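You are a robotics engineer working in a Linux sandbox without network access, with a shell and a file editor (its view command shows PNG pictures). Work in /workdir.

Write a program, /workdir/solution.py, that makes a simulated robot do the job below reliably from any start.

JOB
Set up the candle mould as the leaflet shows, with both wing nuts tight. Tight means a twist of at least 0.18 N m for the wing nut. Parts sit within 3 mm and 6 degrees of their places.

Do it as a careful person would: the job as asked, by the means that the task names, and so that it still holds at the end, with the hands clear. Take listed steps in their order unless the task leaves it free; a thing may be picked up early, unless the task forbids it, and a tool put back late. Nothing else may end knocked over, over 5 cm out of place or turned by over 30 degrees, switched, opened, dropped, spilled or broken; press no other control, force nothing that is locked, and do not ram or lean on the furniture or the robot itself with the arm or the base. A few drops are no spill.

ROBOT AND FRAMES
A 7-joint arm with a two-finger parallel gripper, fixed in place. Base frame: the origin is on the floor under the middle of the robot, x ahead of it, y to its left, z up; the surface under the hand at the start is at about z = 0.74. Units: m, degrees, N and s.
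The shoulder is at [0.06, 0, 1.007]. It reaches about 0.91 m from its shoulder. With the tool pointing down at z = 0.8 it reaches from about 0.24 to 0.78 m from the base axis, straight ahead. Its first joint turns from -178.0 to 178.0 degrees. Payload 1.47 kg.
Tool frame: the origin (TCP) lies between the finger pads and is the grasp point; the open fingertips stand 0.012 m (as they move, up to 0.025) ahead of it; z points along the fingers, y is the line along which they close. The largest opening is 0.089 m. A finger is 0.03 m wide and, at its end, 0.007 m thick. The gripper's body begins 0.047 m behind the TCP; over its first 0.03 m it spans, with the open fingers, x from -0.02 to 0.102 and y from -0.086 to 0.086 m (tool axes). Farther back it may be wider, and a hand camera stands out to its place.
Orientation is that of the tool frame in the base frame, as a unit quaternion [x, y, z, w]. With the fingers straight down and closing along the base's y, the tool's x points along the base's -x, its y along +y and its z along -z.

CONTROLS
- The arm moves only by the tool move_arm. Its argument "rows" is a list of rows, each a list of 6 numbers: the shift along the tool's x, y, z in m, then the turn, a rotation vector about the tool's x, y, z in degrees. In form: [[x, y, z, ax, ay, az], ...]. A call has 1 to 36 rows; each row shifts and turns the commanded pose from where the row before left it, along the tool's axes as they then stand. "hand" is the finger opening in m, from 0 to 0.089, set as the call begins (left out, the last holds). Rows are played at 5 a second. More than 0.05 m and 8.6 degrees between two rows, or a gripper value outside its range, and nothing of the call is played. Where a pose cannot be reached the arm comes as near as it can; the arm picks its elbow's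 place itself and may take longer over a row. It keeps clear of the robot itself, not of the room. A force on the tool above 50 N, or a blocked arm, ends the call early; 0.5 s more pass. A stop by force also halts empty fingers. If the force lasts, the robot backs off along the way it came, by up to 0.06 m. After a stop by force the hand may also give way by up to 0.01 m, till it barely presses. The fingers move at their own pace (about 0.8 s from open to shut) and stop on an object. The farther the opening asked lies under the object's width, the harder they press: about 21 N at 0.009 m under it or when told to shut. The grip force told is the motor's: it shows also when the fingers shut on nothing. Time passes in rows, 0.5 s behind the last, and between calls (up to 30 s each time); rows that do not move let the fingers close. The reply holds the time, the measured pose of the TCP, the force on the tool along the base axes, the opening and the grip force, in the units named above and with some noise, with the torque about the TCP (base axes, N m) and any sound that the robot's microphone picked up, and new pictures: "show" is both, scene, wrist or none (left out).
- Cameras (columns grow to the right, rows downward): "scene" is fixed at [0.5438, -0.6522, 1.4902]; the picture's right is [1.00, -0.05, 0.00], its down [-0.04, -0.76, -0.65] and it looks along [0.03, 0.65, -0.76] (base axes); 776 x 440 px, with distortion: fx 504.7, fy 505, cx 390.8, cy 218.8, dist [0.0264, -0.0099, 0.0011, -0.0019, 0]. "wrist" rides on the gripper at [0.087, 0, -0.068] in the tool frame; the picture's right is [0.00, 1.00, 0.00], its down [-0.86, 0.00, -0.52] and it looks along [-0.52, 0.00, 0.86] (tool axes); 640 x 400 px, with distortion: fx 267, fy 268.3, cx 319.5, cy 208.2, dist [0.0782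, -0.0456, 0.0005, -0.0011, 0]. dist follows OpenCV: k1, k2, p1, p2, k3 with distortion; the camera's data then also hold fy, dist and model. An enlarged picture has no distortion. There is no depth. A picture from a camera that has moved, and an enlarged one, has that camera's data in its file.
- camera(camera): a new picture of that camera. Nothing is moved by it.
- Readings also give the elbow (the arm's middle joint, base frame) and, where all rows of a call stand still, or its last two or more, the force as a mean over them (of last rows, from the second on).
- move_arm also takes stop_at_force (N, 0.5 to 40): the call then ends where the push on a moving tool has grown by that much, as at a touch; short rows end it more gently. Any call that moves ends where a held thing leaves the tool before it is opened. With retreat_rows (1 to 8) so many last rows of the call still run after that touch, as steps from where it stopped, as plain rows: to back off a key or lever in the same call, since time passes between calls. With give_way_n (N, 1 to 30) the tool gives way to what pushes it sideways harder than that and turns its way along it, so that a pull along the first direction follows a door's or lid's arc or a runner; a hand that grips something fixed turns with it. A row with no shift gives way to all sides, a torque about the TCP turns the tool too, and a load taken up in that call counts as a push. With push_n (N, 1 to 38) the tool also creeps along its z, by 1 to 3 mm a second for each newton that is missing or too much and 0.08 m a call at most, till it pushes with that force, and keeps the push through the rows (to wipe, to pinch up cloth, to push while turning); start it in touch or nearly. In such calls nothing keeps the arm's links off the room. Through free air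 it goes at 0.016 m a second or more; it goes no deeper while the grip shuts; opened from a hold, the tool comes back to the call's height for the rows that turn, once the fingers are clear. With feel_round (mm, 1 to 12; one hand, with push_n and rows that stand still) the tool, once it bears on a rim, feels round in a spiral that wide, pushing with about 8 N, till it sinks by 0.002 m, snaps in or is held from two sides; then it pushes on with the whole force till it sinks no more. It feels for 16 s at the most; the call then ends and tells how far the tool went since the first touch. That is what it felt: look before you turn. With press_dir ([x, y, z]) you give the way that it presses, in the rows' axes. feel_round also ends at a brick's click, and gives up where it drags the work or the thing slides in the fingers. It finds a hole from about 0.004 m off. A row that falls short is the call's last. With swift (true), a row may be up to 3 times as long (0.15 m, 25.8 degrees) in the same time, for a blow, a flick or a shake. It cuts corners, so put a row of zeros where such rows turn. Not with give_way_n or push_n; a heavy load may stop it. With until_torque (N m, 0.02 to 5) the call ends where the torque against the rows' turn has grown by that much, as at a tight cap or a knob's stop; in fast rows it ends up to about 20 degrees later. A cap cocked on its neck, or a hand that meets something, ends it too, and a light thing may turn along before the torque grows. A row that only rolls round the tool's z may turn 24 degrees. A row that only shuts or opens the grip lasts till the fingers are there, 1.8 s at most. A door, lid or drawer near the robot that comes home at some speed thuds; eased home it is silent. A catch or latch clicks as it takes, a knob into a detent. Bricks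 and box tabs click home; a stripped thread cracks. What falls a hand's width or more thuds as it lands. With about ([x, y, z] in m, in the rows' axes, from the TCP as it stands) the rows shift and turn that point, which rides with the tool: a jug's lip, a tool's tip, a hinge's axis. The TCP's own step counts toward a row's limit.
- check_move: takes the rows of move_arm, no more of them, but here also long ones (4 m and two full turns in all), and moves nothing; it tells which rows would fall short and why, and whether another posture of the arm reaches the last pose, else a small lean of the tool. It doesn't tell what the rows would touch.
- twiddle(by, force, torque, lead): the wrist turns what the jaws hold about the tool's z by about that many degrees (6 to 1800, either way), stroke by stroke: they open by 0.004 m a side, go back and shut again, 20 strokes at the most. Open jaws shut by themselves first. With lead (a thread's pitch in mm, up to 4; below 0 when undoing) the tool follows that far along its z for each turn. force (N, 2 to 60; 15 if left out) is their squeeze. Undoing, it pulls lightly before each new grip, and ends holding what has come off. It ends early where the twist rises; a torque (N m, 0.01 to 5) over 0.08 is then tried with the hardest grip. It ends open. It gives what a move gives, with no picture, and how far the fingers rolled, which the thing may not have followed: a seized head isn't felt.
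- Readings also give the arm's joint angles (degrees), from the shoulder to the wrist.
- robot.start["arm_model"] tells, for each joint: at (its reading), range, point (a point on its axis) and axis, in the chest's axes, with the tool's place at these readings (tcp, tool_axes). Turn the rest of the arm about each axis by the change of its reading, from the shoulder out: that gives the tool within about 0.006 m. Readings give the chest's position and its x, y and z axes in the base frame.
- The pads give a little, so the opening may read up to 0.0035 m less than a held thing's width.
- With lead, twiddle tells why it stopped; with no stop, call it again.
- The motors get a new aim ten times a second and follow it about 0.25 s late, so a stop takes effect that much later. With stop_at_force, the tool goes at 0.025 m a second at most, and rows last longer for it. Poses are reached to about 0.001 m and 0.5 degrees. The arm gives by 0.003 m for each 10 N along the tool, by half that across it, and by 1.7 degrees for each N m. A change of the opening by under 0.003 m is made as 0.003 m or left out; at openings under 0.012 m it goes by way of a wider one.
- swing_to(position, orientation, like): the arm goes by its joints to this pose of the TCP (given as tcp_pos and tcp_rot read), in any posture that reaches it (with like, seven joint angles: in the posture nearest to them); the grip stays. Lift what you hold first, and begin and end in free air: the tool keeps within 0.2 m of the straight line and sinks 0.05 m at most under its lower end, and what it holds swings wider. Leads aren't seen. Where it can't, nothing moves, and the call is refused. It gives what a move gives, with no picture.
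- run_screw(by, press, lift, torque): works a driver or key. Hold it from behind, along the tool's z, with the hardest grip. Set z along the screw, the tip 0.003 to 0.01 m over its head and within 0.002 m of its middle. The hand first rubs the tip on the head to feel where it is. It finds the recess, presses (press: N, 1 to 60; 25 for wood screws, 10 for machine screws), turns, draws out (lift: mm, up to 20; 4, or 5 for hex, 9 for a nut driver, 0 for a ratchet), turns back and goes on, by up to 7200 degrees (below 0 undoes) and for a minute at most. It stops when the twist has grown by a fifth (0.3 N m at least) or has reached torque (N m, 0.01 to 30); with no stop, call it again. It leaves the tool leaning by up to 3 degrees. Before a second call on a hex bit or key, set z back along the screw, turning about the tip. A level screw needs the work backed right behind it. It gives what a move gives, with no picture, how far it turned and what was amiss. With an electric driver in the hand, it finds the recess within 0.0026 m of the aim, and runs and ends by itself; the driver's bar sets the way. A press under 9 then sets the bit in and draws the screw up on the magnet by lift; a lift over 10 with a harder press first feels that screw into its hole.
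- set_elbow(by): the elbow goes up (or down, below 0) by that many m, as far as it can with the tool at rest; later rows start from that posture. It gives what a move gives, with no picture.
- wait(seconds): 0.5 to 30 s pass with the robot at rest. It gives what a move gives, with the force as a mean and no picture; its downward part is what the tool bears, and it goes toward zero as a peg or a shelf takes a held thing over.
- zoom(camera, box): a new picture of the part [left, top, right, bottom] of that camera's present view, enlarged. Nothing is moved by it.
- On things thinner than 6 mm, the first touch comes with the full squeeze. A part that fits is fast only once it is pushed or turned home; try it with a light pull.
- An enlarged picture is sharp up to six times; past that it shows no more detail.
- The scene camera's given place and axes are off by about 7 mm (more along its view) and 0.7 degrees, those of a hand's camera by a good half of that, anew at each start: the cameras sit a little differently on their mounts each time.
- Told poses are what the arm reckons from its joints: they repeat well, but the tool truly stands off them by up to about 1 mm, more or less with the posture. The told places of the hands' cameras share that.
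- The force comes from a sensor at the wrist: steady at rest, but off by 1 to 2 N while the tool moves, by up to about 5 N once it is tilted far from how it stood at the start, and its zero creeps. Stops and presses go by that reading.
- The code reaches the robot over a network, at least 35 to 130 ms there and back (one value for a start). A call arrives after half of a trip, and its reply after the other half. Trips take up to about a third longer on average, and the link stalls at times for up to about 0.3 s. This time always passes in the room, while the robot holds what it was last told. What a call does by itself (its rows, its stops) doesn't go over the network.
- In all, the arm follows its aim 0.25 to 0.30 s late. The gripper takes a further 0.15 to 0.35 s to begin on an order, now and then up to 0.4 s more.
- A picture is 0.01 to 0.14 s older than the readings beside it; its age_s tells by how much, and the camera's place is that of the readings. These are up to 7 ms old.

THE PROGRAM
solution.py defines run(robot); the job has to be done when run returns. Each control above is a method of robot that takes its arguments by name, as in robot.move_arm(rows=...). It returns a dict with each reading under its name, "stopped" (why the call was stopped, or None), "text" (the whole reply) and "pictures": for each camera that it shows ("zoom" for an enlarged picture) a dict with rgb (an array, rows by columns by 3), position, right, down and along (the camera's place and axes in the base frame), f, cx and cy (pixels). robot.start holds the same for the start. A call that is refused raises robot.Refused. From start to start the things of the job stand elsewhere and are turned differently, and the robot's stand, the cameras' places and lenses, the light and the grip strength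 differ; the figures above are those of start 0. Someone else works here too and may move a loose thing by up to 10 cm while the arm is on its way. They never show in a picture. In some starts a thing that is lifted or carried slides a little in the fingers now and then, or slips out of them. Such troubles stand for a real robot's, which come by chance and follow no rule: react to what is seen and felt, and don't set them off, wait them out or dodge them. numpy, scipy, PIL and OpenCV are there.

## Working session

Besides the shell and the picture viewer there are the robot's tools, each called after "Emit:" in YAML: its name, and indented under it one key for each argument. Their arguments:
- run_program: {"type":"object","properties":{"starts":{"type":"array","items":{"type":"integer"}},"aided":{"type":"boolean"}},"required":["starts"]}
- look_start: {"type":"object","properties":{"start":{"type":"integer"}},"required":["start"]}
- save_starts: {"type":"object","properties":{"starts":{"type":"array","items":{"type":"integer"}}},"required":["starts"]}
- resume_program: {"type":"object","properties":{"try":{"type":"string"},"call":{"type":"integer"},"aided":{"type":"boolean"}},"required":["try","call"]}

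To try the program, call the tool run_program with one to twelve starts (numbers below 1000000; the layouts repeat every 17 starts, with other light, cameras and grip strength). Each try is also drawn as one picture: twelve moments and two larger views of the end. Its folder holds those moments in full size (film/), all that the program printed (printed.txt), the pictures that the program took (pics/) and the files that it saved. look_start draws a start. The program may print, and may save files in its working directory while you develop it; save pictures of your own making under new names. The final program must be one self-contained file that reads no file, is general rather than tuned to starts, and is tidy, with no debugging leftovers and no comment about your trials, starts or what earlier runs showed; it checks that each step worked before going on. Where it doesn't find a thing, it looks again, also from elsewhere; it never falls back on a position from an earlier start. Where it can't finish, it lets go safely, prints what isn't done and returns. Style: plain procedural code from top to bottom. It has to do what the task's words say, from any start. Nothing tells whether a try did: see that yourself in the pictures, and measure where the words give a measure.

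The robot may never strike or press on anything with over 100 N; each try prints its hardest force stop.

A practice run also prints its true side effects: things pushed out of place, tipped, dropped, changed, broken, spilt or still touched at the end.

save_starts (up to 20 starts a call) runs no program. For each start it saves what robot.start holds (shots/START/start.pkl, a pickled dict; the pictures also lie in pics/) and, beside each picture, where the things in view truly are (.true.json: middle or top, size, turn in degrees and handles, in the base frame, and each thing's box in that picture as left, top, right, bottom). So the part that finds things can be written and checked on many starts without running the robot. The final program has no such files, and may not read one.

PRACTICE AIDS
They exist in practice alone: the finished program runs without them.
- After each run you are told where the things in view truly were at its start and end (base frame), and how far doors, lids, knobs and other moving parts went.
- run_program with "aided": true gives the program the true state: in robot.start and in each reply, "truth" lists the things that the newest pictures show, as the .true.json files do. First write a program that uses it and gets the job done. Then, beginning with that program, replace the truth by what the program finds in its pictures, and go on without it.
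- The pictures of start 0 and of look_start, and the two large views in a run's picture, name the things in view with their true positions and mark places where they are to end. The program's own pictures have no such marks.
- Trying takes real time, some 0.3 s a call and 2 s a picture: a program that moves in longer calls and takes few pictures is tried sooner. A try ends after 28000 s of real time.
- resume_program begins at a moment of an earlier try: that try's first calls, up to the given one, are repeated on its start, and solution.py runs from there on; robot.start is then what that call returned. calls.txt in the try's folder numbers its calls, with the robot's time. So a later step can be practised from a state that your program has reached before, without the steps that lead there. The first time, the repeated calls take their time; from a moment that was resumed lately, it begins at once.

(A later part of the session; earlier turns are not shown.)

```bash
cd /workdir && cat src/d_plan.py src/e_seek.py
```

```text
# ---------------------------------------------------------------- choosing grips

def grip(point, heading, pitch, width, depth, aside=0, skew=0, cost=0.0, use='move'):
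    """A grip in the thing's frame: the point lies depth behind the fingertips and aside of the pads' middle.
    With a final grip the thing can be put into its place; the others serve to move or turn it first."""
    pose = (shift(*np.array(point) / 1000) @ turn(z=heading) @ turn(y=pitch) @ turn(x=180 + skew)
            @ shift(-aside / 1000, 0, depth / 1000 - reach_of_tips(width / 1000)))
    margin = 7 if use == 'spare' else 10.5 if width == 40 else 16
    return dict(pose=pose, width=width / 1000, open=min(88.5, width + margin) / 1000,
                shut=0.0 if use == 'spare' else max(0, width - 12) / 1000, skew=skew, cost=cost, use=use)


def prism_grips(kind):
    n, grips = SIDES[kind.split()[0]], []
    for heading in range(0, 360, 180 // n if n <= 6 else 15):
        corners = n <= 6 and heading % (360 // n) != 0
        width = 46 / np.cos(np.pi / n) if corners else 46
        if 'tube' in kind:
            grips += [grip((0, 0, 72), heading, pitch, width, depth, cost=3 * corners + (22 - depth) / 8,
                           use='final' if not corners and abs(pitch) <= 20 and depth > 6 else 'move')
                      for pitch, depth in product([*range(-60, 61, 5), *range(-130, 131, 20)], (22, 14, 6))]
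            continue
        grips += [grip((0, 0, 10.5), heading, pitch, width, depth, aside,
                       cost=3 * corners + abs(aside) / 16 + (14 - depth) / 10)
                  for pitch in range(-180, 180, 10) for depth, aside in ((14, 0), (6, 0), (5, 7), (5, -7))]
        for pitch, aside in product((-10, -5, 0, 5, 10), (-9, -5, 0, 5, 9)):
            lean = np.sin(np.radians(pitch))
            if not corners and (n <= 6 or abs(aside) < 9):
                grips.append(grip((0, 0, 13), heading, pitch, width, 10.3 - 15 * abs(lean) + aside * lean, aside,
                                  cost=abs(pitch) / 10 + abs(aside) / 9, use='final'))
    return grips


def grips_for(kind):
    if kind == 'bridge':
        grips = [grip((x, 0, 8 + abs(skew) / 5), heading, pitch, 20, 5 - abs(skew) / 8, 8 * np.sign(pitch), skew,
                      cost=abs(x) / 40 + abs(skew) / 7, use='final' if x == pitch == skew == 0 else 'move')
                 for x, heading, pitch, skew in product((0, -35, 35), (0, 180), range(-30, 31, 10),
                                                        (0, -5, 5, -10, 10, -15, 15))]
        on_edge = [grip((0, 0, 10), heading, 0, 14, 5.5, use='spare') for heading in (0, 180)]
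        return grips + [dict(g, pose=shift(z=0.007) @ turn(x=side) @ g['pose']) for g in on_edge for side in (-90, 90)]
    if kind == 'pin':
        return ([grip((0, 0, 82), heading, pitch, 4.8, 16, cost=abs(pitch) / 20, use='final')
                 for heading, pitch in product(range(0, 360, 15), range(-45, 21, 5))]
                + [grip((0, 0, z), heading, side * pitch, 4.8, 3.5, -side * aside,
                        cost=abs(pitch - 95) / 30 + abs(z - 62) / 25, use='final' if side < 0 and z > 40 else 'move')
                   for z, heading, side in product((30, 48, 62, 80), range(0, 360, 15), (-1, 1))
                   for pitch, aside in ((60, 11.5), (65, 11), (75, 9), (85, 5), (95, 0), (105, -5), (120, -11))])
    if kind == 'nut':
        grips = [grip((0, 0, 12), heading, side * pitch, 40, 5, -side * aside, cost=cost + 2 * (side > 0), use='final')
                 for heading, side in product((-90, 90), (-1, 1))
                 for pitch, aside, cost in ((0, 0, 0), (20, 0, 1), (60, 8, 1), (70, 6, 0), (80, 9, 0.5), (87, 7, 1))]
        return grips + [grip((0, 0, 12), heading, side * (90 + lean), 40, 5.5 - abs(lean) / 40,
                             side * np.clip(lean * 0.6, -9, 9), skew, cost=abs(skew) / 3)
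                        for heading, side, lean, skew in product((-90, 90), (-1, 1), range(-40, 51, 10),
                                                                 (0, -4, 4, -8, 8))]
    return prism_grips(kind)


def spare_grips(name):
    """Level pinches on any part of a thing that lies awkwardly, in the base frame.
    A pinch is good if the pads meet the thing opposite each other, well inside their edges and near its middle."""
    m, grips = MODELS[THINGS[name]['kind']], []
    P = 1000 * apply(THINGS[name]['pose'], m['fine'][::1 + len(m['fine']) // 3000])
    middle, step = P.mean(0), 180 * m['radius']
    x, y = np.linalg.svd(P[:, :2] - middle[:2], full_matrices=False)[2][0]
    for heading, pitch in product(np.degrees(np.arctan2(y, x)) + np.arange(0, 360, 15), range(-50, 51, 10)):
        axes = turn(z=heading) @ turn(y=pitch)
        Q = apply(inv(axes), P - middle)
        for along in np.arange(Q[:, 0].min() - 8, Q[:, 0].max() + 8, step):
            strip = Q[abs(Q[:, 0] - along) < 15]
            for tip in strip[:, 2].max() - np.array([6, 9, 12, 16, 22]):
                part = strip[strip[:, 2] > tip]
                low, high = part[:, 1].min(), part[:, 1].max()
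                touch = np.array([part[part[:, 1] < low + 1].mean(0), part[part[:, 1] > high - 1].mean(0)])
                askew = np.ptp(touch, axis=0) @ [1, 0, 2]
                hold = min(15 - abs(touch[:, 0] - along).max(), touch[:, 2].min() - tip)
                if 3 < high - low < 78 and askew < 26 and hold > 2:
                    grips.append(grip(middle + apply(axes, np.array([along, (low + high) / 2, tip])), heading, pitch,
                                      3 * np.ceil((high - low) / 3), 0, use='spare',
                                      cost=askew / 5 + abs(touch[:, 0].mean()) / 20 + 12 / hold + 2))
    return grips + [dict(g, open=min(0.0885, g['open'] + 0.008), cost=g['cost'] - 2) for g in grips]


def lowest(tools, grip):
    """The height of the open or shut hand's lowest point; its body counts with a margin."""
    corners = np.vstack([hand_model(grip[state])['corners'] for state in ('width', 'open')])
    return (apply(tools, corners)[..., 2] - 0.1 * np.maximum(0, -corners[:, 2])).min(-1)


def way_out(tool, grip):
    """The direction in which the hand leaves a grip: upward or, from a spare one, backward."""
    return -tool[:3, 2] if grip['use'] == 'spare' else UP


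def floor_of(name):
    return max(S['table'], corners_of(name)[:, 2].min() - 0.0005)


def pick_options(name, maps, spare=False):
    """The usable grips on the thing where it is, the easiest first; none lifts it into the bridge.
    A nut that has rolled onto one wing is taken with level fingers, which must reach down to that wing."""
    kind, pose, misses = (THINGS[name][key] for key in ('kind', 'pose', 'misses'))
    if 'grips' not in MODELS[kind]:
        MODELS[kind]['grips'] = grips_for(kind)
    rolled = np.degrees(np.arctan(pose[2, 0] / pose[2, 1])) if kind == 'nut' and abs(pose[2, 1]) > 0.8 else 0
    frame, family = shift(z=-abs(rolled) / 8000) @ pose @ turn(z=-0.96 * rolled), MODELS[kind]['grips']
    if spare:
        frame, family = np.eye(4), spare_grips(name)
    options, roof = [], height_map(0.004, name, *THINGS.keys() - {'bridge'})
    for alike in sorted({(g['width'], g['open'], g['use']) for g in family}):
        grips = [g for g in family if (g['width'], g['open'], g['use']) == alike]
        tools = frame @ np.array([g['pose'] for g in grips])
        lift = np.maximum(0, floor_of(name) + (0 if kind in ('nut', 'pin') else 0.0015) - lowest(tools, grips[0]))
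        tools[:, 2, 3] += lift
        lean = 180 - tilt(tools)
        cost = (np.array([g['cost'] for g in grips]) + strain(tools) + (lean / 35) ** 2
                + (800 + 250 * abs(rolled)) * lift + misses * np.random.default_rng(misses).random(len(grips))
                + 100 * ((lean > 62) | (lift > 0.003) | (abs(tools[:, 2, 1]) > 0.45)))
        order, usable = np.argsort(cost)[:(cost < 100).sum()], []
        while len(order) and len(usable) < 6:
            some, order = order[:500], order[500:]
            away = np.array([shift(*0.05 * way_out(tool, grips[0])) for tool in tools[some]])
            cost[some] += (np.max([crowding(body_points(T, grips[0]['open']), maps)
                                   for T in (tools[some], away @ tools[some])], axis=0)
                           + crowding(apply(away @ pose, MODELS[kind]['coarse']), [roof]))
            usable += [dict(grips[i], pose=inv(pose) @ tools[i], cost=cost[i]) for i in some if cost[i] < 100]
        options += usable
    return sorted(options, key=lambda g: g['cost'])


def plan_insertion(name, options, maps):
    """The easiest final grip, with the way round that the thing is to sit."""
    thing, plans = THINGS[name], []
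    period = {'pin': 15, 'nut': 15}.get(thing['kind'], MODELS[thing['kind']]['period'])
    seats = np.array([thing['at'] @ turn(z=yaw) for yaw in range(0, 360, period)])
    for option in [g for g in options if g['use'] == 'final']:
        if any(plan['total'] <= option['cost'] for plan in plans):
            break
        tools = thing['short'] @ THINGS[thing['onto']]['pose'] @ seats @ option['pose']
        cost = strain(tools) + np.max([crowding(body_points(tools, option[state]), maps)
                                       for state in ('width', 'open')], axis=0)
        if cost.min() < 100:
            plans.append(dict(option, seat=seats[np.argmin(cost)], total=option['cost'] + cost.min()))
    return min(plans, key=lambda plan: plan['total'], default=None)


def free_spots(name):
    """A few clear places on the table within easy reach."""
    clear = cv2.distanceTransform((height_map(0, name) == 0).astype(np.uint8), cv2.DIST_L2, 5) * MAP_CELL
    P = np.array([apply(turn(z=heading), np.array([radius, 0, 0])) + [*SHOULDER[:2], S['table']]
                  for heading, radius in product(range(-48, 49, 6), (0.36, 0.41, 0.46, 0.51, 0.56, 0.61))])
    P = P[P[:, 0] > 0.38]
    score = (np.minimum(clear[map_cells(P)], 0.15) - 0.05 * norm(P - THINGS[name]['last'][:3, 3], axis=1)
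             - 0.2 * abs(norm(P[:, :2] - SHOULDER[:2], axis=1) - 0.48))
    return P[np.argsort(-score)[:4]]


def ways_to_lie(name, option):
    """Turns in which the thing may be set down with this grip, each with a cost. From a spare grip it is set down
    as it lay; only a bridge on its edge and a nut on its wings are tipped, so that they fall over."""
    kind, tool = THINGS[name]['kind'], option['pose']
    if option['use'] == 'spare':
        pose = THINGS[name]['last']
        tip = {'bridge': 50 * (abs(pose[2, 2]) < 0.6), 'nut': 30 * (pose[2, 2] < -0.8)}.get(kind, 0)
        return [(pose @ turn(x=degrees), 0) for degrees in {-tip, tip}]
    lies = {'pin': {95.2: 0, -95.2: 0}, 'nut': {90: 0, -90: 0}, 'bridge': {0: 0}}.get(kind, {0: 0, 90: 8, -90: 8})
    level = turn(z=angle(tool[:3, 1] * [1, 1, 0], np.array([0, -1, 0]), UP))
    return [(turn(y=pitch) @ level, cost) for pitch, cost in lies.items()]


def plan_move(name, options, maps):
    """The easiest way to set the thing down at a free spot, so that it is easier to take from there."""
    m, spots, ways, plans = MODELS[THINGS[name]['kind']], free_spots(name), [], []
    for option in options:
        for rest, cost in ways_to_lie(name, option):
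            rest = placed(rest, (0, 0, 0))
            rest = placed(rest, [*-apply(rest, m['middle'])[:2], -apply(rest, m['V'])[:, 2].min()])
            tool = rest @ option['pose']
            if option['use'] == 'spare':
                rest[2, 3] -= min(0, lowest(tool, option))
            if tilt(tool) > 118 and lowest(rest @ option['pose'], option) > -0.001:
                ways.append((option['cost'] + cost + ((180 - tilt(tool)) / 35) ** 2, option, rest))
    for cost, option, rest in sorted(ways, key=lambda way: way[0])[:12]:
        poses = np.array([shift(*p) @ turn(z=azimuth(p) + yaw) @ rest for p in spots for yaw in range(0, 360, 30)])
        tools, load = poses @ option['pose'], [apply(inv(option['pose']), m['coarse'])]
        cost = (cost + strain(tools) + crowding(body_points(tools, option['open'], load), maps)
                + 2 * abs((poses[:, :2, 2] * unit(poses[:, :2, 3] - SHOULDER[:2])).sum(1))
                + np.repeat(np.arange(len(spots)), 12) * 0.1)
        if cost.min() < 100:
            plans.append(dict(option, spot=poses[np.argmin(cost)], total=cost.min()))
    return min(plans, key=lambda plan: plan['total'], default=None)


def plan_for(name):
    """Straight into its place if that is easy, else to a free spot first; None if neither will do.
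    A spare grip is for when the usual ones do not reach it or keep missing it."""
    maps, thing = room(name), THINGS[name]
    options = pick_options(name, maps)
    plan = plan_insertion(name, options, maps)
    patience = 20 if thing['on'] or thing['moved'] else 8 if name in NUTS else 4
    if not plan or plan['cost'] > options[0]['cost'] + patience:
        plan = plan_move(name, options, maps) or plan
    if not plan or thing['misses'] % 4 == 3:
        plan = plan_move(name, pick_options(name, maps, spare=True), maps) or plan
    return plan


# ---------------------------------------------------------------- looking

def snap(points=None, margin=0.01):
    """A picture from the wrist camera, enlarged on these points, or of its whole view."""
    box = [0, 0, 640, 400]
    if points is not None:
        lens = dict(S['lens'], tool=S['tool'])
        u = np.clip(project(lens, np.atleast_2d(points)), 0, [640, 400])
        rim = margin * lens['f'] / norm(np.atleast_2d(points).mean(0) - camera_pose(lens)[:3, 3])
        half = np.clip(((np.ptp(u, axis=0) / 2 + rim) / [1.6, 1]).max(), 34, 200) * np.array([1.6, 1])
        middle = np.clip((u.min(0) + u.max(0)) / 2, half, [640, 400] - half)
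        box = [int(v) for v in (*middle - half, *middle + half)]
    view = S['robot'].zoom(camera='wrist', box=box)['pictures']['zoom']
    riders = [(hand_model(S['width']), S['tool'])]
    if S['held']:
        riders.append((MODELS[THINGS[S['held']['name']]['kind']], S['tool'] @ S['held']['pose']))
    return picture_record(view, S['tool'], riders)


def corners_of(name):
    return apply(THINGS[name]['pose'], MODELS[THINGS[name]['kind']]['V'])


def middle_of(name):
    return apply(THINGS[name]['pose'], MODELS[THINGS[name]['kind']]['middle'])


def viewpoint(point, distance, heading, lean):
    T = turn(z=azimuth(point) + heading) @ turn(y=-lean) @ turn(x=180)
    return placed(T, point - apply(T, LENS + distance * np.array([-0.34, 0, 0.94])))


def go_and_see(point, distance=0.22, heading=0, lean=20, name=None):
    """Takes the camera as near to this view of the point as it can get with the arm at ease and nothing in between."""
    choices = np.array(list(product((0, 0.05, 0.1), (0, -45, 45, -90, 90), (0, -15, 15, -30, 30))))
    tools = np.array([viewpoint(point, distance + more, heading + aside, lean + dip) for more, aside, dip in choices])
    around = point + 0.012 * np.array([(1, 0, 0), (0, 1, 0), (-1, 0, 0), (0, -1, 0)])
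    blocked = [np.mean(sum(hidden(m, apply(inv(T), eye), apply(inv(T), around)) for m, T in covering(name)) > 0)
               for eye in apply(tools, LENS[None])[:, 0]]
    travel(tools[np.argmin(strain(tools) + crowding(body_points(tools, S['width']), room())
                           + abs(choices) @ [15, 0.015, 0.05] + 2.5 * np.array(blocked))])


def riding_on(name):
    return [n for other, t in THINGS.items() if t['on'] == name for n in (other, *riding_on(other))]


def put(name, pose):
    """Notes a thing's new pose; what stands on it goes along."""
    thing = THINGS[name]
    for other in riding_on(name):
        if THINGS[other]['pose'] is not None:
            THINGS[other]['pose'] = pose @ inv(thing['last']) @ THINGS[other]['pose']
    thing.update(pose=pose, last=pose)


def refresh(name, pics, play, span):
    """Fits a thing anew near its noted pose; tells whether the pictures show it there."""
    thing = THINGS[name]
    pose, share = fit(pics, thing['kind'], thing['pose'], play, span, covering(name))
    if share > SEEN:
        put(name, pose)
    return share > SEEN


def out_of_view(name, pics):
    """Whether the pictures show too little of the thing's place to tell if it is there."""
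    return support(pics, THINGS[name]['kind'], THINGS[name]['pose'], covering(name))[1] < 30


def candidates(pics, name, box, rests=None, cell=0.002, count=4):
    """Poses of the thing in the box, the best first, each with the support of the edges that no other thing explains.
    It lies on the box's floor in one of the rests or, without them, in any way and at any height."""
    thing, riders = THINGS[name], riding_on(name)
    kind, covers = thing['kind'], covering(name, *riders)
    pics, fits = [unexplained(pic, covers) for pic in pics], []
    if rests:
        poses = likely_poses(pics, kind, rests, *box, cell, covers, count)
    else:
        poses = likely_poses(pics, kind, MODELS[kind]['leans'], *box, cell,
                             covering(*THINGS.keys() - {'leaflet'}), count)
    for pose in poses:
        pose = nearest_twin(name, pose)
        along = covers + [(m, pose @ inv(thing['last']) @ T) for m, T in covering(*THINGS.keys() - riders)]
        pose, share = fit(pics, kind, pose, ON_TABLE if rests else ANYHOW, 2.5 * cell, along)
        in_view = support(pics, kind, pose, covers)[1] / max(1, support(pics, kind, pose, [])[1])
        fits.append((pose, share * min(1, 0.7 * max(2, len(pics)) * in_view)))
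    return sorted(fits, key=lambda f: -f[1])


def best_poses(pics, name, box, cell, count):
    """Tries each way of lying on the table and, while none fits well, on the mould's plate and in all other ways."""
    m, fits = MODELS[THINGS[name]['kind']], []
    for level in (S['table'], S['table'] + PLATE, None):
        if fits and (fits[0][1] > SURE or box is TABLE_TOP or not m['leans']):
            break
        if level:
            floor = [[x, y, level] for x, y, _ in box]
            fits += [f for rest in m['rests'] for f in candidates(pics, name, floor, [rest], cell, 3)]
        else:
            fits += candidates(pics, name, box, None, cell, count)
        fits.sort(key=lambda f: -f[1])
    return fits


def inspect(name, point):
    """Looks closely and from several sides for the thing round a point; notes it if it is there."""
    kind, pics = THINGS[name]['kind'], []
    radius = MODELS[kind]['radius']
    point = np.array([*point[:2], max(point[2], S['table'] + min(radius, 0.04) - 0.012)])
    for view, hopeless, enough in zip(VIEWS, (0, 0.3, 0.35, 0), (1, SURE, FOUND + 0.05, FOUND)):
        go_and_see(point, 0.17 + radius, *view)
        pics.append(snap(point, radius + 0.025))
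        if len(pics) > 1:
            cell = np.clip(radius / 20, 0.0013, 0.003)
            pose, share = best_poses(pics, name, point + [[-0.022], [0.022]], cell, 16)[0]
            if share > enough:
                put(name, pose)
                refresh(name, pics, (2, 2, 2, 2, 2, 3), 0.0015)
                return True
            if share < hopeless:
                break
    return False


def nearest_twin(name, pose):
    """Of the poses that look alike, the one that suits the job."""
    thing = THINGS[name]
    if 'tube' in thing['kind'] and pose[:3, 2] @ [*unit(pose[:2, 3] - SHOULDER[:2]), -5] > 0:
        return pose @ shift(z=0.08) @ turn(x=180)
    if name == 'bridge' and pose[2, 2] < 0:
        return pose @ shift(z=0.014) @ turn(x=180)
    if name in ('block', 'base') and thing['last'] is not None and pose[:3, 0] @ thing['last'][:3, 0] < 0:
        return pose @ turn(z=180)
    return pose


def survey():
    """Pictures of the whole table."""
    pics = []
    for heading, radius, lean in ((0, 0.45, 20), (-35, 0.45, 20), (-36, 0.7, 25), (-12, 0.7, 25),
                                  (12, 0.7, 25), (36, 0.7, 25), (38, 0.45, 20)):
        T = turn(z=heading) @ turn(y=-lean) @ turn(x=180)
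        eye = apply(turn(z=heading), np.array([radius, 0, 1.1])) + [*SHOULDER[:2], 0]
        travel(placed(T, eye - apply(T, LENS)), None if S['held'] else 0.0)
        pics.append(snap())
    return pics


def hints(pics, name, box):
    """Places that are worth a closer look for the thing, the likeliest first."""
    m, places = MODELS[THINGS[name]['kind']], []
    if name not in NUTS or box is not TABLE_TOP:
        fits = best_poses(pics, name, box, np.clip(m['radius'] / 15, 0.002, 0.004), 12)
        places = [apply(pose, m['middle']) for pose, share in fits if share > 0.2][:8]
    apart = []
    for some in (places, blobs(pics, *box, covering(name, *riding_on(name)), 3)):
        for place in some:
            if len(apart) < (2 if some is places else 4) and all(norm(place - other) > 0.018 for other in apart):
                apart.append(place)
    return apart


def seek(name, pics=None):
    """Finds a thing that is not where it was: first round its last place, then on the whole table."""
    thing = THINGS[name]
    thing.update(pose=None, on=None, done=False, moved=False)
    for heading in (0, None, 40, -40):
        if heading is None or thing['last'] is None:
            box, views, pics = TABLE_TOP, pics or survey(), None
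        else:
            point = np.array([*apply(thing['last'], MODELS[thing['kind']]['middle'])[:2], S['table'] + 0.02])
            box, views = point + [[-0.14, -0.14, -0.016], [0.14, 0.14, 0.13]], []
            for aside, lean in VIEWS:
                go_and_see(point, 0.3, heading + aside, lean)
                views.append(snap(point, 0.16))
        if any(inspect(name, place) for place in hints(views, name, box)):
            return
    raise LookupError(f'the {name} was not found')


def find_base(pics):
    """Finds the mould's base, and from views all round it how the camera truly sits on the hand."""
    pose = candidates(pics, 'base', TABLE_TOP, MODELS['base']['rests'], 0.004, 3)[0][0]
    put('base', pose)
    middle, views, results = pose[:3, 3] + 0.04 * UP, list(pics), []
    for heading, lean in ((90, 0), (0, 40), (0, 0), (-90, 20), (-140, 0)):
        travel(viewpoint(middle, 0.28, heading, lean))
        views.append(snap(middle, 0.13))
    for yaw in (0, 180):
        S['mount_error'], fitted = np.eye(4), pose @ turn(z=yaw)
        for span in (0.012, 0.002):
            fitted, share = fit(views, 'base', fitted, (10, 10, 3, 0.05, 0.05, 10), span, [],
                                mount_play=(5, 5, 5, 0.6, 0.6, 0.6))
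        results.append((share, fitted, S['mount_error']))
    share, pose, S['mount_error'] = max(results, key=lambda result: result[0])
    S['table'] = pose[2, 3]
    put('base', pose)
    return share > FOUND


def find_things():
    list_things()
    S.update(mount_error=np.eye(4), table=TABLE)
    pics = survey()
    if not find_base(pics):
        raise RuntimeError('the base was not found')
    for name in ('leaflet', 'block', 'bridge', *(f'{s} {part}' for part in ('tube', 'seal') for s in reversed(SIDES))):
        cell = 0.004 if name == 'leaflet' else 0.002
        pose = candidates(pics, name, TABLE_TOP * [1, 1, 0] + S['table'] * UP, MODELS[name]['rests'][:1], cell, 6)[0][0]
        put(name, fit(pics, name, pose, ON_TABLE, 0.004, covering())[0])
        if name == 'block':
            for i, shape in enumerate(SIDES):
                put(f'{shape} pin', THINGS[name]['pose'] @ shift(0.05 * (i - 1), 0, 0.004))
                THINGS[f'{shape} pin']['on'] = name
    for name in NUTS:
        seek(name, pics)
```

```bash
cd /workdir && cat src/f_task.py
```

```text
# ---------------------------------------------------------------- picking up and setting down

def sight(name):
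    """Checks from the hand's present place that the thing is still there; if it is not, finds it again."""
    thing = THINGS[name]
    play, span = (10, 10, 0.2, 4, 4, 20) if thing['kind'] == 'nut' else ON_TABLE, 0.005
    if thing['on'] == 'block':
        play, span = (0.7, 0.7, 0.5, 1.5, 1.5, 0.1), 0.002
        if not refresh('block', [snap(corners_of('block'))], ON_TABLE, 0.005):
            seek('block')
            return False
    pics = [snap(corners_of(name), 0.015)]
    if out_of_view(name, pics) or refresh(name, pics, play, span) and refresh(name, pics, play, 0.0015):
        return True
    seek(name)
    return False


def back_out(name, out):
    """Leaves a thing that the fingers missed; if it is not the first miss, it has to be found anew."""
    rise(0.05, out=out)
    if THINGS[name]['misses'] > 1:
        THINGS[name]['pose'] = None
    return False


def pick(name, plan):
    """Takes the thing with the planned grip; tells whether it is in the hand."""
    thing = THINGS[name]
    planned = thing['pose']
    thing['misses'] += 1
    out = way_out(planned @ plan['pose'], plan)
    travel(shift(*0.05 * out) @ planned @ plan['pose'], hand=plan['open'])
    if not sight(name):
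        return False
    if 'round' in thing['kind'] or thing['kind'] == 'pin':
        thing['pose'] = thing['pose'] @ turn(z=rotvec(inv(thing['pose']) @ planned)[2])
    was, now = (apply(pose, MODELS[thing['kind']]['middle']) for pose in (planned, thing['pose']))
    spin = rotvec(thing['pose'] @ inv(planned))
    if norm(now - was) > 0.008 or norm(spin * [2, 2, 1]) > 8:
        return False
    tool = shift(*now) @ turn(z=spin[2]) @ shift(*-was) @ planned @ plan['pose']
    low = thing['kind'] in ('nut', 'pin') and lowest(tool, plan) < floor_of(name) + 0.003
    glide(line(S['aim'], shift(*0.03 * out) @ tool))
    if sink(0.026 if low else 0.03, 6, 0.005, out) and S['tool'][2, 3] > tool[2, 3] + 0.005:
        return back_out(name, out)
    if low:
        sink(0.01, 2.5, 0.001, out)
    set_hand(plan['shut'])
    if not plan['shut'] + 0.0025 < S['width'] < plan['width'] + 0.004:
        set_hand(plan['open'])
        return back_out(name, out)
    pose = inv(S['tool']) @ thing['pose']
    pose[1, 3] -= apply(pose, apply(plan['pose'], reach_of_tips(plan['width']) * UP))[1]
    S['held'] = dict(name=name, pose=pose, grip=plan, tries=0)
    thing.update(pose=None, on=None, misses=0)
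    rise(0.05 if plan['use'] == 'spare' else 0.03, 0.006, out)
    return True


def load_corners():
    return apply(S['tool'] @ S['held']['pose'], MODELS[THINGS[S['held']['name']]['kind']]['V'])


def measure_load(pic):
    """Finds anew how the thing lies in the hand. It may have slid downward between the pads or, less likely,
    have swung there; the grip squashes a seal."""
    held = S['held']
    kind, tool, width = THINGS[held['name']]['kind'], pic['tool'], held['grip']['width']
    squash = np.diag([1, min(1, S['width'] / width) if 'seal' in kind else 1, 1, 1])
    bare, covers = [dict(pic, riders=[(hand_model(min(S['width'], width - 0.001)), tool)])], covering()
    pads = tool @ shift(z=reach_of_tips(S['width']) - 0.008) @ turn(y=np.degrees(np.arctan2(-tool[2, 0], -tool[2, 2])))
    play, fits = (0.7, 0.5, 4, 8 if held['grip']['skew'] else 1, 1.5, 2), []
    for drop, (aside, swing) in product(range(0, 30 if MODELS[kind]['radius'] > 0.045 else 9, 4),
                                        ((0, 0), (4, 0), (-4, 0), (0, 6), (0, -6), (0, 12), (0, -12))):
        start = twist(np.array([aside, 0, drop, 0, swing, 0]), pads) @ tool @ squash @ held['pose']
        pose, share = fit(bare, kind, start, play, 0.003, covers, pads)
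        moved = inv(pads) @ pose @ inv(tool @ squash @ held['pose']) @ pads
        fits.append((share - min(0.2, (drop / 10 + abs(aside) + norm(rotvec(moved))) * 0.015), pose))
    pose, share = fit(bare, kind, max(fits, key=lambda f: f[0])[1], play, 0.001, covers, pads)
    if share > SEEN:
        pose = inv(tool) @ pose
        held['pose'] = placed(turn(*rotvec(inv(squash) @ pose)), pose[:3, 3])
        pic['riders'][1] = MODELS[kind], tool @ held['pose']
    return share > SEEN


def let_go():
    held, S['held'] = S['held'], None
    put(held['name'], S['tool'] @ held['pose'])
    set_hand(held['grip']['open'])


def set_down(spot):
    """Sets the held thing on the table at that pose. From a spare grip it may topple, so it has to be found anew."""
    name, grip = S['held']['name'], S['held']['grip']
    travel(shift(z=0.025) @ spot @ inv(S['held']['pose']))
    if grip['use'] != 'spare':
        measure_load(snap(load_corners()))
    tool = spot @ inv(S['held']['pose'])
    if strain(tool) < 100 and lowest(tool, grip) > S['table'] - 0.002 and grip['use'] != 'spare':
        glide(line(S['aim'], shift(z=0.008) @ tool))
    sink(0.028 if grip['use'] == 'spare' else 0.04, 3)
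    check_grip()
    let_go()
    put(name, placed(spot, [*THINGS[name]['pose'][:2, 3], spot[2, 3]]))
    THINGS[name]['moved'] = True
    if grip['use'] == 'spare':
        THINGS[name]['pose'] = None
    rise(0.05, out=way_out(S['aim'], grip))


def grip_as_it_is():
    return dict(S['held']['grip'], pose=inv(S['held']['pose']), cost=0)


def put_aside():
    """Empties the hand: the thing goes to a free spot, as gently as its grip allows."""
    held = S['held']
    plan = plan_move(held['name'], [grip_as_it_is()], room())
    pose = S['tool'] @ held['pose']
    foot = pose[2, 3] - load_corners()[:, 2].min()
    set_down(plan['spot'] if plan else placed(pose, free_spots(held['name'])[0] + foot * UP))


# ---------------------------------------------------------------- putting things into their places

def seat_error(name):
    """How far a thing is from its place: sideways and upward in metres, and its tilt."""
    thing = THINGS[name]
    off = inv(THINGS[thing['onto']]['pose'] @ thing['at']) @ thing['pose']
    return norm(off[:2, 3]), off[2, 3], tilt(off)


def centre_on_stud(name, pics):
    """Trims the base's noted pose so that it is exact at the top of this nut's stud."""
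    stud = THINGS['base']['pose'] @ shift(x=THINGS[name]['at'][0, 3])
    pose, share = fit(pics, 'stud', stud, (1, 1, 0.01, 0.01, 0.01, 0.01), 0.001, covering('base'))
    if share > SEEN:
        put('base', pose @ inv(stud) @ THINGS['base']['pose'])


def line_up(name, seat, gap, pics):
    """Holds the thing gap above its way in, and measures both it and what it goes onto."""
    thing = THINGS[name]
    for _ in range(3):
        goal = THINGS[thing['onto']]['pose'] @ seat
        tool = shift(z=thing['entry'] + gap) @ goal @ inv(S['held']['pose'])
        final = np.array([shift(z=thing['slack']) @ goal @ inv(S['held']['pose'])])
        if strain(tool) + crowding(body_points(final, S['width']), [height_map(0.002)])[0] >= 100:
            break
        if norm(tool[:2, 3] - S['aim'][:2, 3]) > 0.015:
            travel(tool)
        else:
            glide(line(S['aim'], tool))
        way_in = apply(goal, np.array([0 * UP, thing['entry'] * UP]))
        pics.append(snap(np.vstack([load_corners(), way_in]), min(gap, 0.02)))
        if not measure_load(pics[-1]):
            pics.pop()
        elif refresh(thing['onto'], pics, (1, 1, 0.4, 0.05, 0.05, 0.3), 0.002) or out_of_view(thing['onto'], pics):
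            if name in NUTS:
                centre_on_stud(name, pics)
            return
        else:
            pics.clear()
            seek('base')
    raise RuntimeError(f'the {name} could not be lined up')


def insert(name, seat):
    """Lowers the held thing into its place, and lets go of it once it is both felt and seen to be in."""
    thing, pics = THINGS[name], []
    line_up(name, seat, 0.032, pics)
    for nudge in ((0, 0), (0, 0), (1, 0), (-1, 0), (0, 1), (0, -1), (2, 0), (-2, 0)):
        line_up(name, seat, 0.02 if name in NUTS else 0.012, pics)
        goal = THINGS[thing['onto']]['pose'] @ seat
        tool = goal @ inv(S['held']['pose'])
        tool = shift(*0.0007 * np.array(nudge) @ [unit(tool[:2, 0]), unit(tool[:2, 1])]) @ tool
        glide(line(S['aim'], shift(z=thing['entry'] + 0.002) @ tool, 0.005))
        sink(thing['entry'] + 0.005, 4, 0.0015)
        check_grip()
        if 0.001 < S['tool'][2, 3] - tool[2, 3] < thing['entry'] - 0.0015 and thing['push']:
            sink(S['tool'][2, 3] - tool[2, 3] + thing['push'] / 1500, thing['push'], 0.002)
            check_grip()
        left = S['tool'][2, 3] - tool[2, 3]
        if left < thing['slack']:
            measure_load(snap(load_corners()))
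            if norm((S['tool'] @ S['held']['pose'] - goal)[:3, 3]) < thing['slack'] + 0.004:
                let_go()
                thing['on'] = thing['onto']
                put(name, shift(z=max(0, left)) @ goal)
                rise(0.04)
                return
        rise(max(0.002, thing['entry'] + 0.006 - left), 0.005)
    raise RuntimeError(f'the {name} did not go in')


def press(name, force):
    """Presses a seal or a tube home with the fingertips; the aim draws inward as the loaded arm gives outward."""
    width, roll = 0.0 if 'seal' in name else 0.036, angle(np.array([1, 0, 0]), S['aim'][:3, 0], UP)
    top = [*THINGS[name]['pose'][:2, 3], corners_of(name)[:, 2].max() + reach_of_tips(width)]
    turns = np.arange(-180, 180, 10)
    tools = np.array([placed(turn(z=roll + more) @ turn(x=180), top) for more in turns])
    tool = tools[np.argmin(strain(tools) + abs(turns) / 60
                           + crowding(body_points(shift(z=-0.004) @ tools, width), room(name)))]
    if norm(rotvec(inv(S['aim']) @ tool)) > 12 or norm(S['aim'][:2, 3] - top[:2]) > 0.02:
        travel(shift(z=0.04) @ tool, hand=width)
    glide(line(S['aim'], shift(z=0.015) @ tool), hand=width)
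    sink(0.02, 4, 0.003)
    way = force / 1200 * np.array([*-0.25 * unit(tool[:2, 3] - SHOULDER[:2]), -1])
    follow(line(S['aim'], shift(*way) @ S['aim'], 0.0025), stop_at_force=force)
    glide(line(S['aim'], shift(z=0.01) @ tool, 0.01))
    rise(0.03, hand=0.036 if 'seal' in name else width)


def look_over(name):
    """Looks at a thing on the mould and notes where it truly is; tells whether it was seen."""
    thing = THINGS[name]
    pics = [snap(corners_of(name), 0.02)]
    refresh(thing['onto'], pics, (0.5, 0.5, 0.3, 0.05, 0.05, 0.2), 0.0015)
    play = (0.7, 0.7, 3, 2, 2, 10 if name in NUTS else 2)
    return refresh(name, pics, play, 0.005) and refresh(name, pics, play, 0.0015)


def settle(name):
    """Checks a thing in its place, and presses it home if it stands high."""
    thing = THINGS[name]
    for force in (22, 36, 36, None):
        if not look_over(name):
            go_and_see(middle_of(name), name=name)
            if not look_over(name):
                thing.update(pose=None, on=None)
                raise RuntimeError(f'the {name} is not where it was put')
        aside, above, lean = seat_error(name)
        if aside < 0.0025 and above < thing['tolerance'] and lean < (8 if name in NUTS else 3):
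            thing['done'] = True
            return
        if not (force and on_its_way_in(name) and ('seal' in name or 'tube' in name)):
            break
        press(name, force)
    thing['on'] = None
    raise RuntimeError(f'the {name} does not sit right')


def on_its_way_in(name):
    aside, above, lean = seat_error(name)
    return aside < 0.003 and above < THINGS[name]['entry'] + ('round' in name) * 0.001 - 0.0005 and lean < 12


def deliver():
    """Takes the held thing to where its plan says. After a failure it is planned anew from how the thing lies
    in the hand; after two it is put aside, to be taken anew."""
    held = S['held']
    name, plan = held['name'], held['grip']
    held['tries'] += 1
    if held['tries'] == 2 and 'seat' in plan:
        plan = plan_insertion(name, [grip_as_it_is()], room())
    if held['tries'] > 2 or not plan:
        put_aside()
    elif 'seat' in plan:
        insert(name, plan['seat'])
        settle(name)
    else:
        set_down(plan['spot'])


def recover(name):
    """Finds a thing that fell. It may have fallen into its place, or have knocked a pin that stands free."""
    thing = THINGS[name]
    seek(name)
    if thing['onto'] and THINGS[thing['onto']]['pose'] is not None and on_its_way_in(name):
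        thing['on'] = thing['onto']
    for shape in SIDES:
        THINGS[f'{shape} pin']['done'] &= bool(THINGS[f'{shape} tube']['on'])


def work_on(names):
    """Takes the easiest of these things and puts it into its place, or where it is easier to take."""
    for name in names:
        if THINGS[name]['on'] == THINGS[name]['onto']:
            go_and_see(middle_of(name), name=name)
            return settle(name)
    plans = {name: plan for name in names if (plan := plan_for(name))}
    if not plans:
        raise LookupError(f'the {names[0]} lies where the hand cannot take it')
    name = min(plans, key=lambda name: plans[name]['cost'])
    if pick(name, plans[name]):
        deliver()


# ---------------------------------------------------------------- the wing nuts

def over_nut(name, height, roll):
    """The upright tool over a nut's stud, with its TCP height above the bridge's top."""
    p = apply(THINGS['base']['pose'] @ THINGS[name]['at'], (height - 0.006) * UP)
    return placed(turn(z=azimuth(p)) @ turn(x=180) @ turn(z=roll), p)


def see_nut(name):
    """Looks at a nut on its stud: the tool's roll that closes along its wings, and how far it has yet to go down."""
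    thing = THINGS[name]
    travel(over_nut(name, 0.065, 0), hand=0.054)
    pics = [snap(corners_of(name), 0.012)]
    refresh('base', pics, (0.7, 0.7, 0.3, 0.05, 0.05, 0.2), 0.002)
    seat, play = THINGS['base']['pose'] @ thing['at'], (0.2, 0.2, 3, 0.2, 0.2, 15)
    pose = max((fit(pics, 'nut', seat @ shift(z=z) @ turn(z=yaw), play, 0.003, covering(name))
                for z in (0, -0.003, -0.006) for yaw in range(0, 180, 20)), key=lambda f: f[1])[0]
    put(name, pose)
    centre_on_stud(name, pics)
    pose, share = fit(pics, 'nut', pose, play, 0.0015, covering(name))
    put(name, pose)
    if share < SEEN:
        thing.update(pose=None, on=None, done=False)
        raise RuntimeError(f'the {name} is not on its stud')
    return angle(over_nut(name, 0, 0)[:3, 1], pose[:3, 0], -UP), seat_error(name)[1] + 0.006


def rolls(degrees, step, lead=0.0):
    """Poses that roll the tool about its z, following a thread of this lead."""
    angles = np.linspace(0, degrees, int(abs(degrees) / step) + 2)[1:]
    return [S['aim'] @ shift(z=lead * a / 360) @ turn(z=a) for a in angles]


def reach_nut(name, height, roll, opening):
    """Lowers the open fingers round a nut; tells whether they got there."""
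    follow(rolls(roll - polar(S['aim'])[5], 23), hand=opening)
    tool = over_nut(name, height, roll)
    glide(line(S['aim'], shift(z=0.02) @ tool))
    return not sink(0.02, 5, 0.004) or S['tool'][2, 3] < tool[2, 3] + 0.002


def run_down(name, roll, strokes):
    """Spins the free nut down by its wing tips, half a turn a stroke."""
    roll = (roll + 150) % 180 - 150
    if reach_nut(name, 0.0315, roll, 0.054):
        for stroke in range(strokes):
            if stroke:
                follow([S['aim']] * 3 + rolls(-180, 23, PITCH), hand=0.054)
            set_hand(0.028)
            if S['width'] < 0.036 or follow(rolls(180 if stroke else 90 - roll, 23, PITCH), until_torque=0.15):
                break
    set_hand(0.054)
    rise(0.025)


def tighten(name, roll):
    """Takes the nut by the flats of its wings and turns it on; returns the twist that it then withstands."""
    held = 0.0
    if reach_nut(name, 0.0122 + reach_of_tips(0.0045), (roll + 90 + 150) % 180 - 150, 0.018):
        rest = S['reply']['torque'][2]
        set_hand(0.0)
        if S['width'] > 0.003 and follow(rolls(125, 3.5, PITCH), until_torque=TWIST):
            follow([S['aim'] @ turn(z=2)] * 3)
            held = S['reply']['torque'][2] - rest
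    set_hand(0.02)
    rise(0.025)
    return held


def fasten(names):
    """Turns the higher of the loose nuts further down, so that the bridge stays level."""
    name = max(names, key=lambda name: seat_error(name)[1] - THINGS[name]['tight'])
    roll, height = see_nut(name)
    strokes = int((height - 0.0005) / (PITCH / 2))
    if strokes > 0:
        run_down(name, roll, strokes)
    else:
        THINGS[name]['tight'] += tighten(name, roll) > 0.22
    put(name, shift(z=-max(strokes, 0.7) * PITCH / 2) @ THINGS[name]['pose'])


# ---------------------------------------------------------------- the job

def list_things():
    """Every part with what it goes onto and where. Heights above that place: entry, where its way in begins;
    short, where the fingers can take it no further; slack, where they may let go; tolerance, where it may end.
    push is the force that it may take."""
    def add(name, kind, onto=None, x=0, z=0, entry=0, short=0, slack=0, tolerance=0, push=0):
        THINGS[name] = dict(kind=kind, onto=onto, at=shift(x / 1000, 0, z / 1000), entry=entry / 1000,
                            short=shift(z=short / 1000), slack=slack / 1000, tolerance=tolerance / 1000, push=push,
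                            pose=None, last=None, on=None, done=False, moved=False, misses=0, tight=0)

    THINGS.clear()
    for name in ('base', 'leaflet', 'block'):
        add(name, name)
    for shape in SIDES:
        seal = f'{shape} seal'
        add(seal, seal, 'base', SEAT_X[shape], 15, entry=6.2, short=4, slack=5.1, tolerance=1.3)
        add(f'{shape} pin', 'pin', seal, 0, 13, entry=12, slack=2, tolerance=2.5, push=20)
        add(f'{shape} tube', f'{shape} tube', seal, 0, 16, entry=9, slack=6, tolerance=1.3, push=16)
    add('bridge', 'bridge', 'base', 0, 111, entry=28, slack=2, tolerance=1.5, push=8)
    for name, x in zip(NUTS, STUD_X):
        add(name, 'nut', 'base', x, 131, entry=8, slack=3.5, tolerance=3)


def what_is_left():
    """The parts that are not yet in their places, and the nuts that have not yet twice withstood the twist."""
    return ([name for step in STEPS for name in THINGS if step in name and not THINGS[name]['done']],
            [name for name in NUTS if THINGS[name]['tight'] < 2])


def next_move():
    """Does the next piece of the job, in the leaflet's order."""
    unplaced, loose = what_is_left()
    lost = [name for name, thing in THINGS.items() if thing['pose'] is None]
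    if S['held']:
        deliver()
    elif max(abs(S['reply']['joint angles'][i]) for i in (0, 2)) > 115:
        unwind()
    elif any(THINGS[name]['last'] is None for name in lost):
        find_things()
    elif lost:
        recover(lost[0])
    elif unplaced:
        work_on([name for name in unplaced if name.split()[-1] == unplaced[0].split()[-1]])
    else:
        fasten(loose)


def withdraw():
    """Leaves the hand empty, open and high above the table."""
    for _ in range(3):
        try:
            if S['held']:
                put_aside()
            travel(HOME, hand=0.06)
            return
        except (RuntimeError, S['robot'].Refused) as trouble:
            print('while withdrawing:', trouble)


def run(robot):
    list_things()
    S.update(robot=robot, held=None, table=TABLE, mount_error=np.eye(4))
    keep(robot.start)
    S['lens'] = picture_record(robot.start['pictures']['wrist'], S['tool'], [])
    swing_home()
    for _ in range(90):
        if not any(what_is_left()):
            break
        try:
            next_move()
        except (RuntimeError, robot.Refused) as trouble:
            print('trying again:', trouble)
        except LookupError as trouble:
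            print('giving up:', trouble)
            break
    withdraw()
    unplaced, loose = what_is_left()
    if unplaced or loose:
        print('not in place:', ', '.join(unplaced) or 'nothing', '- not tight:', ', '.join(loose) or 'nothing')
    else:
        print('the mould is set up and both nuts are tight')
```

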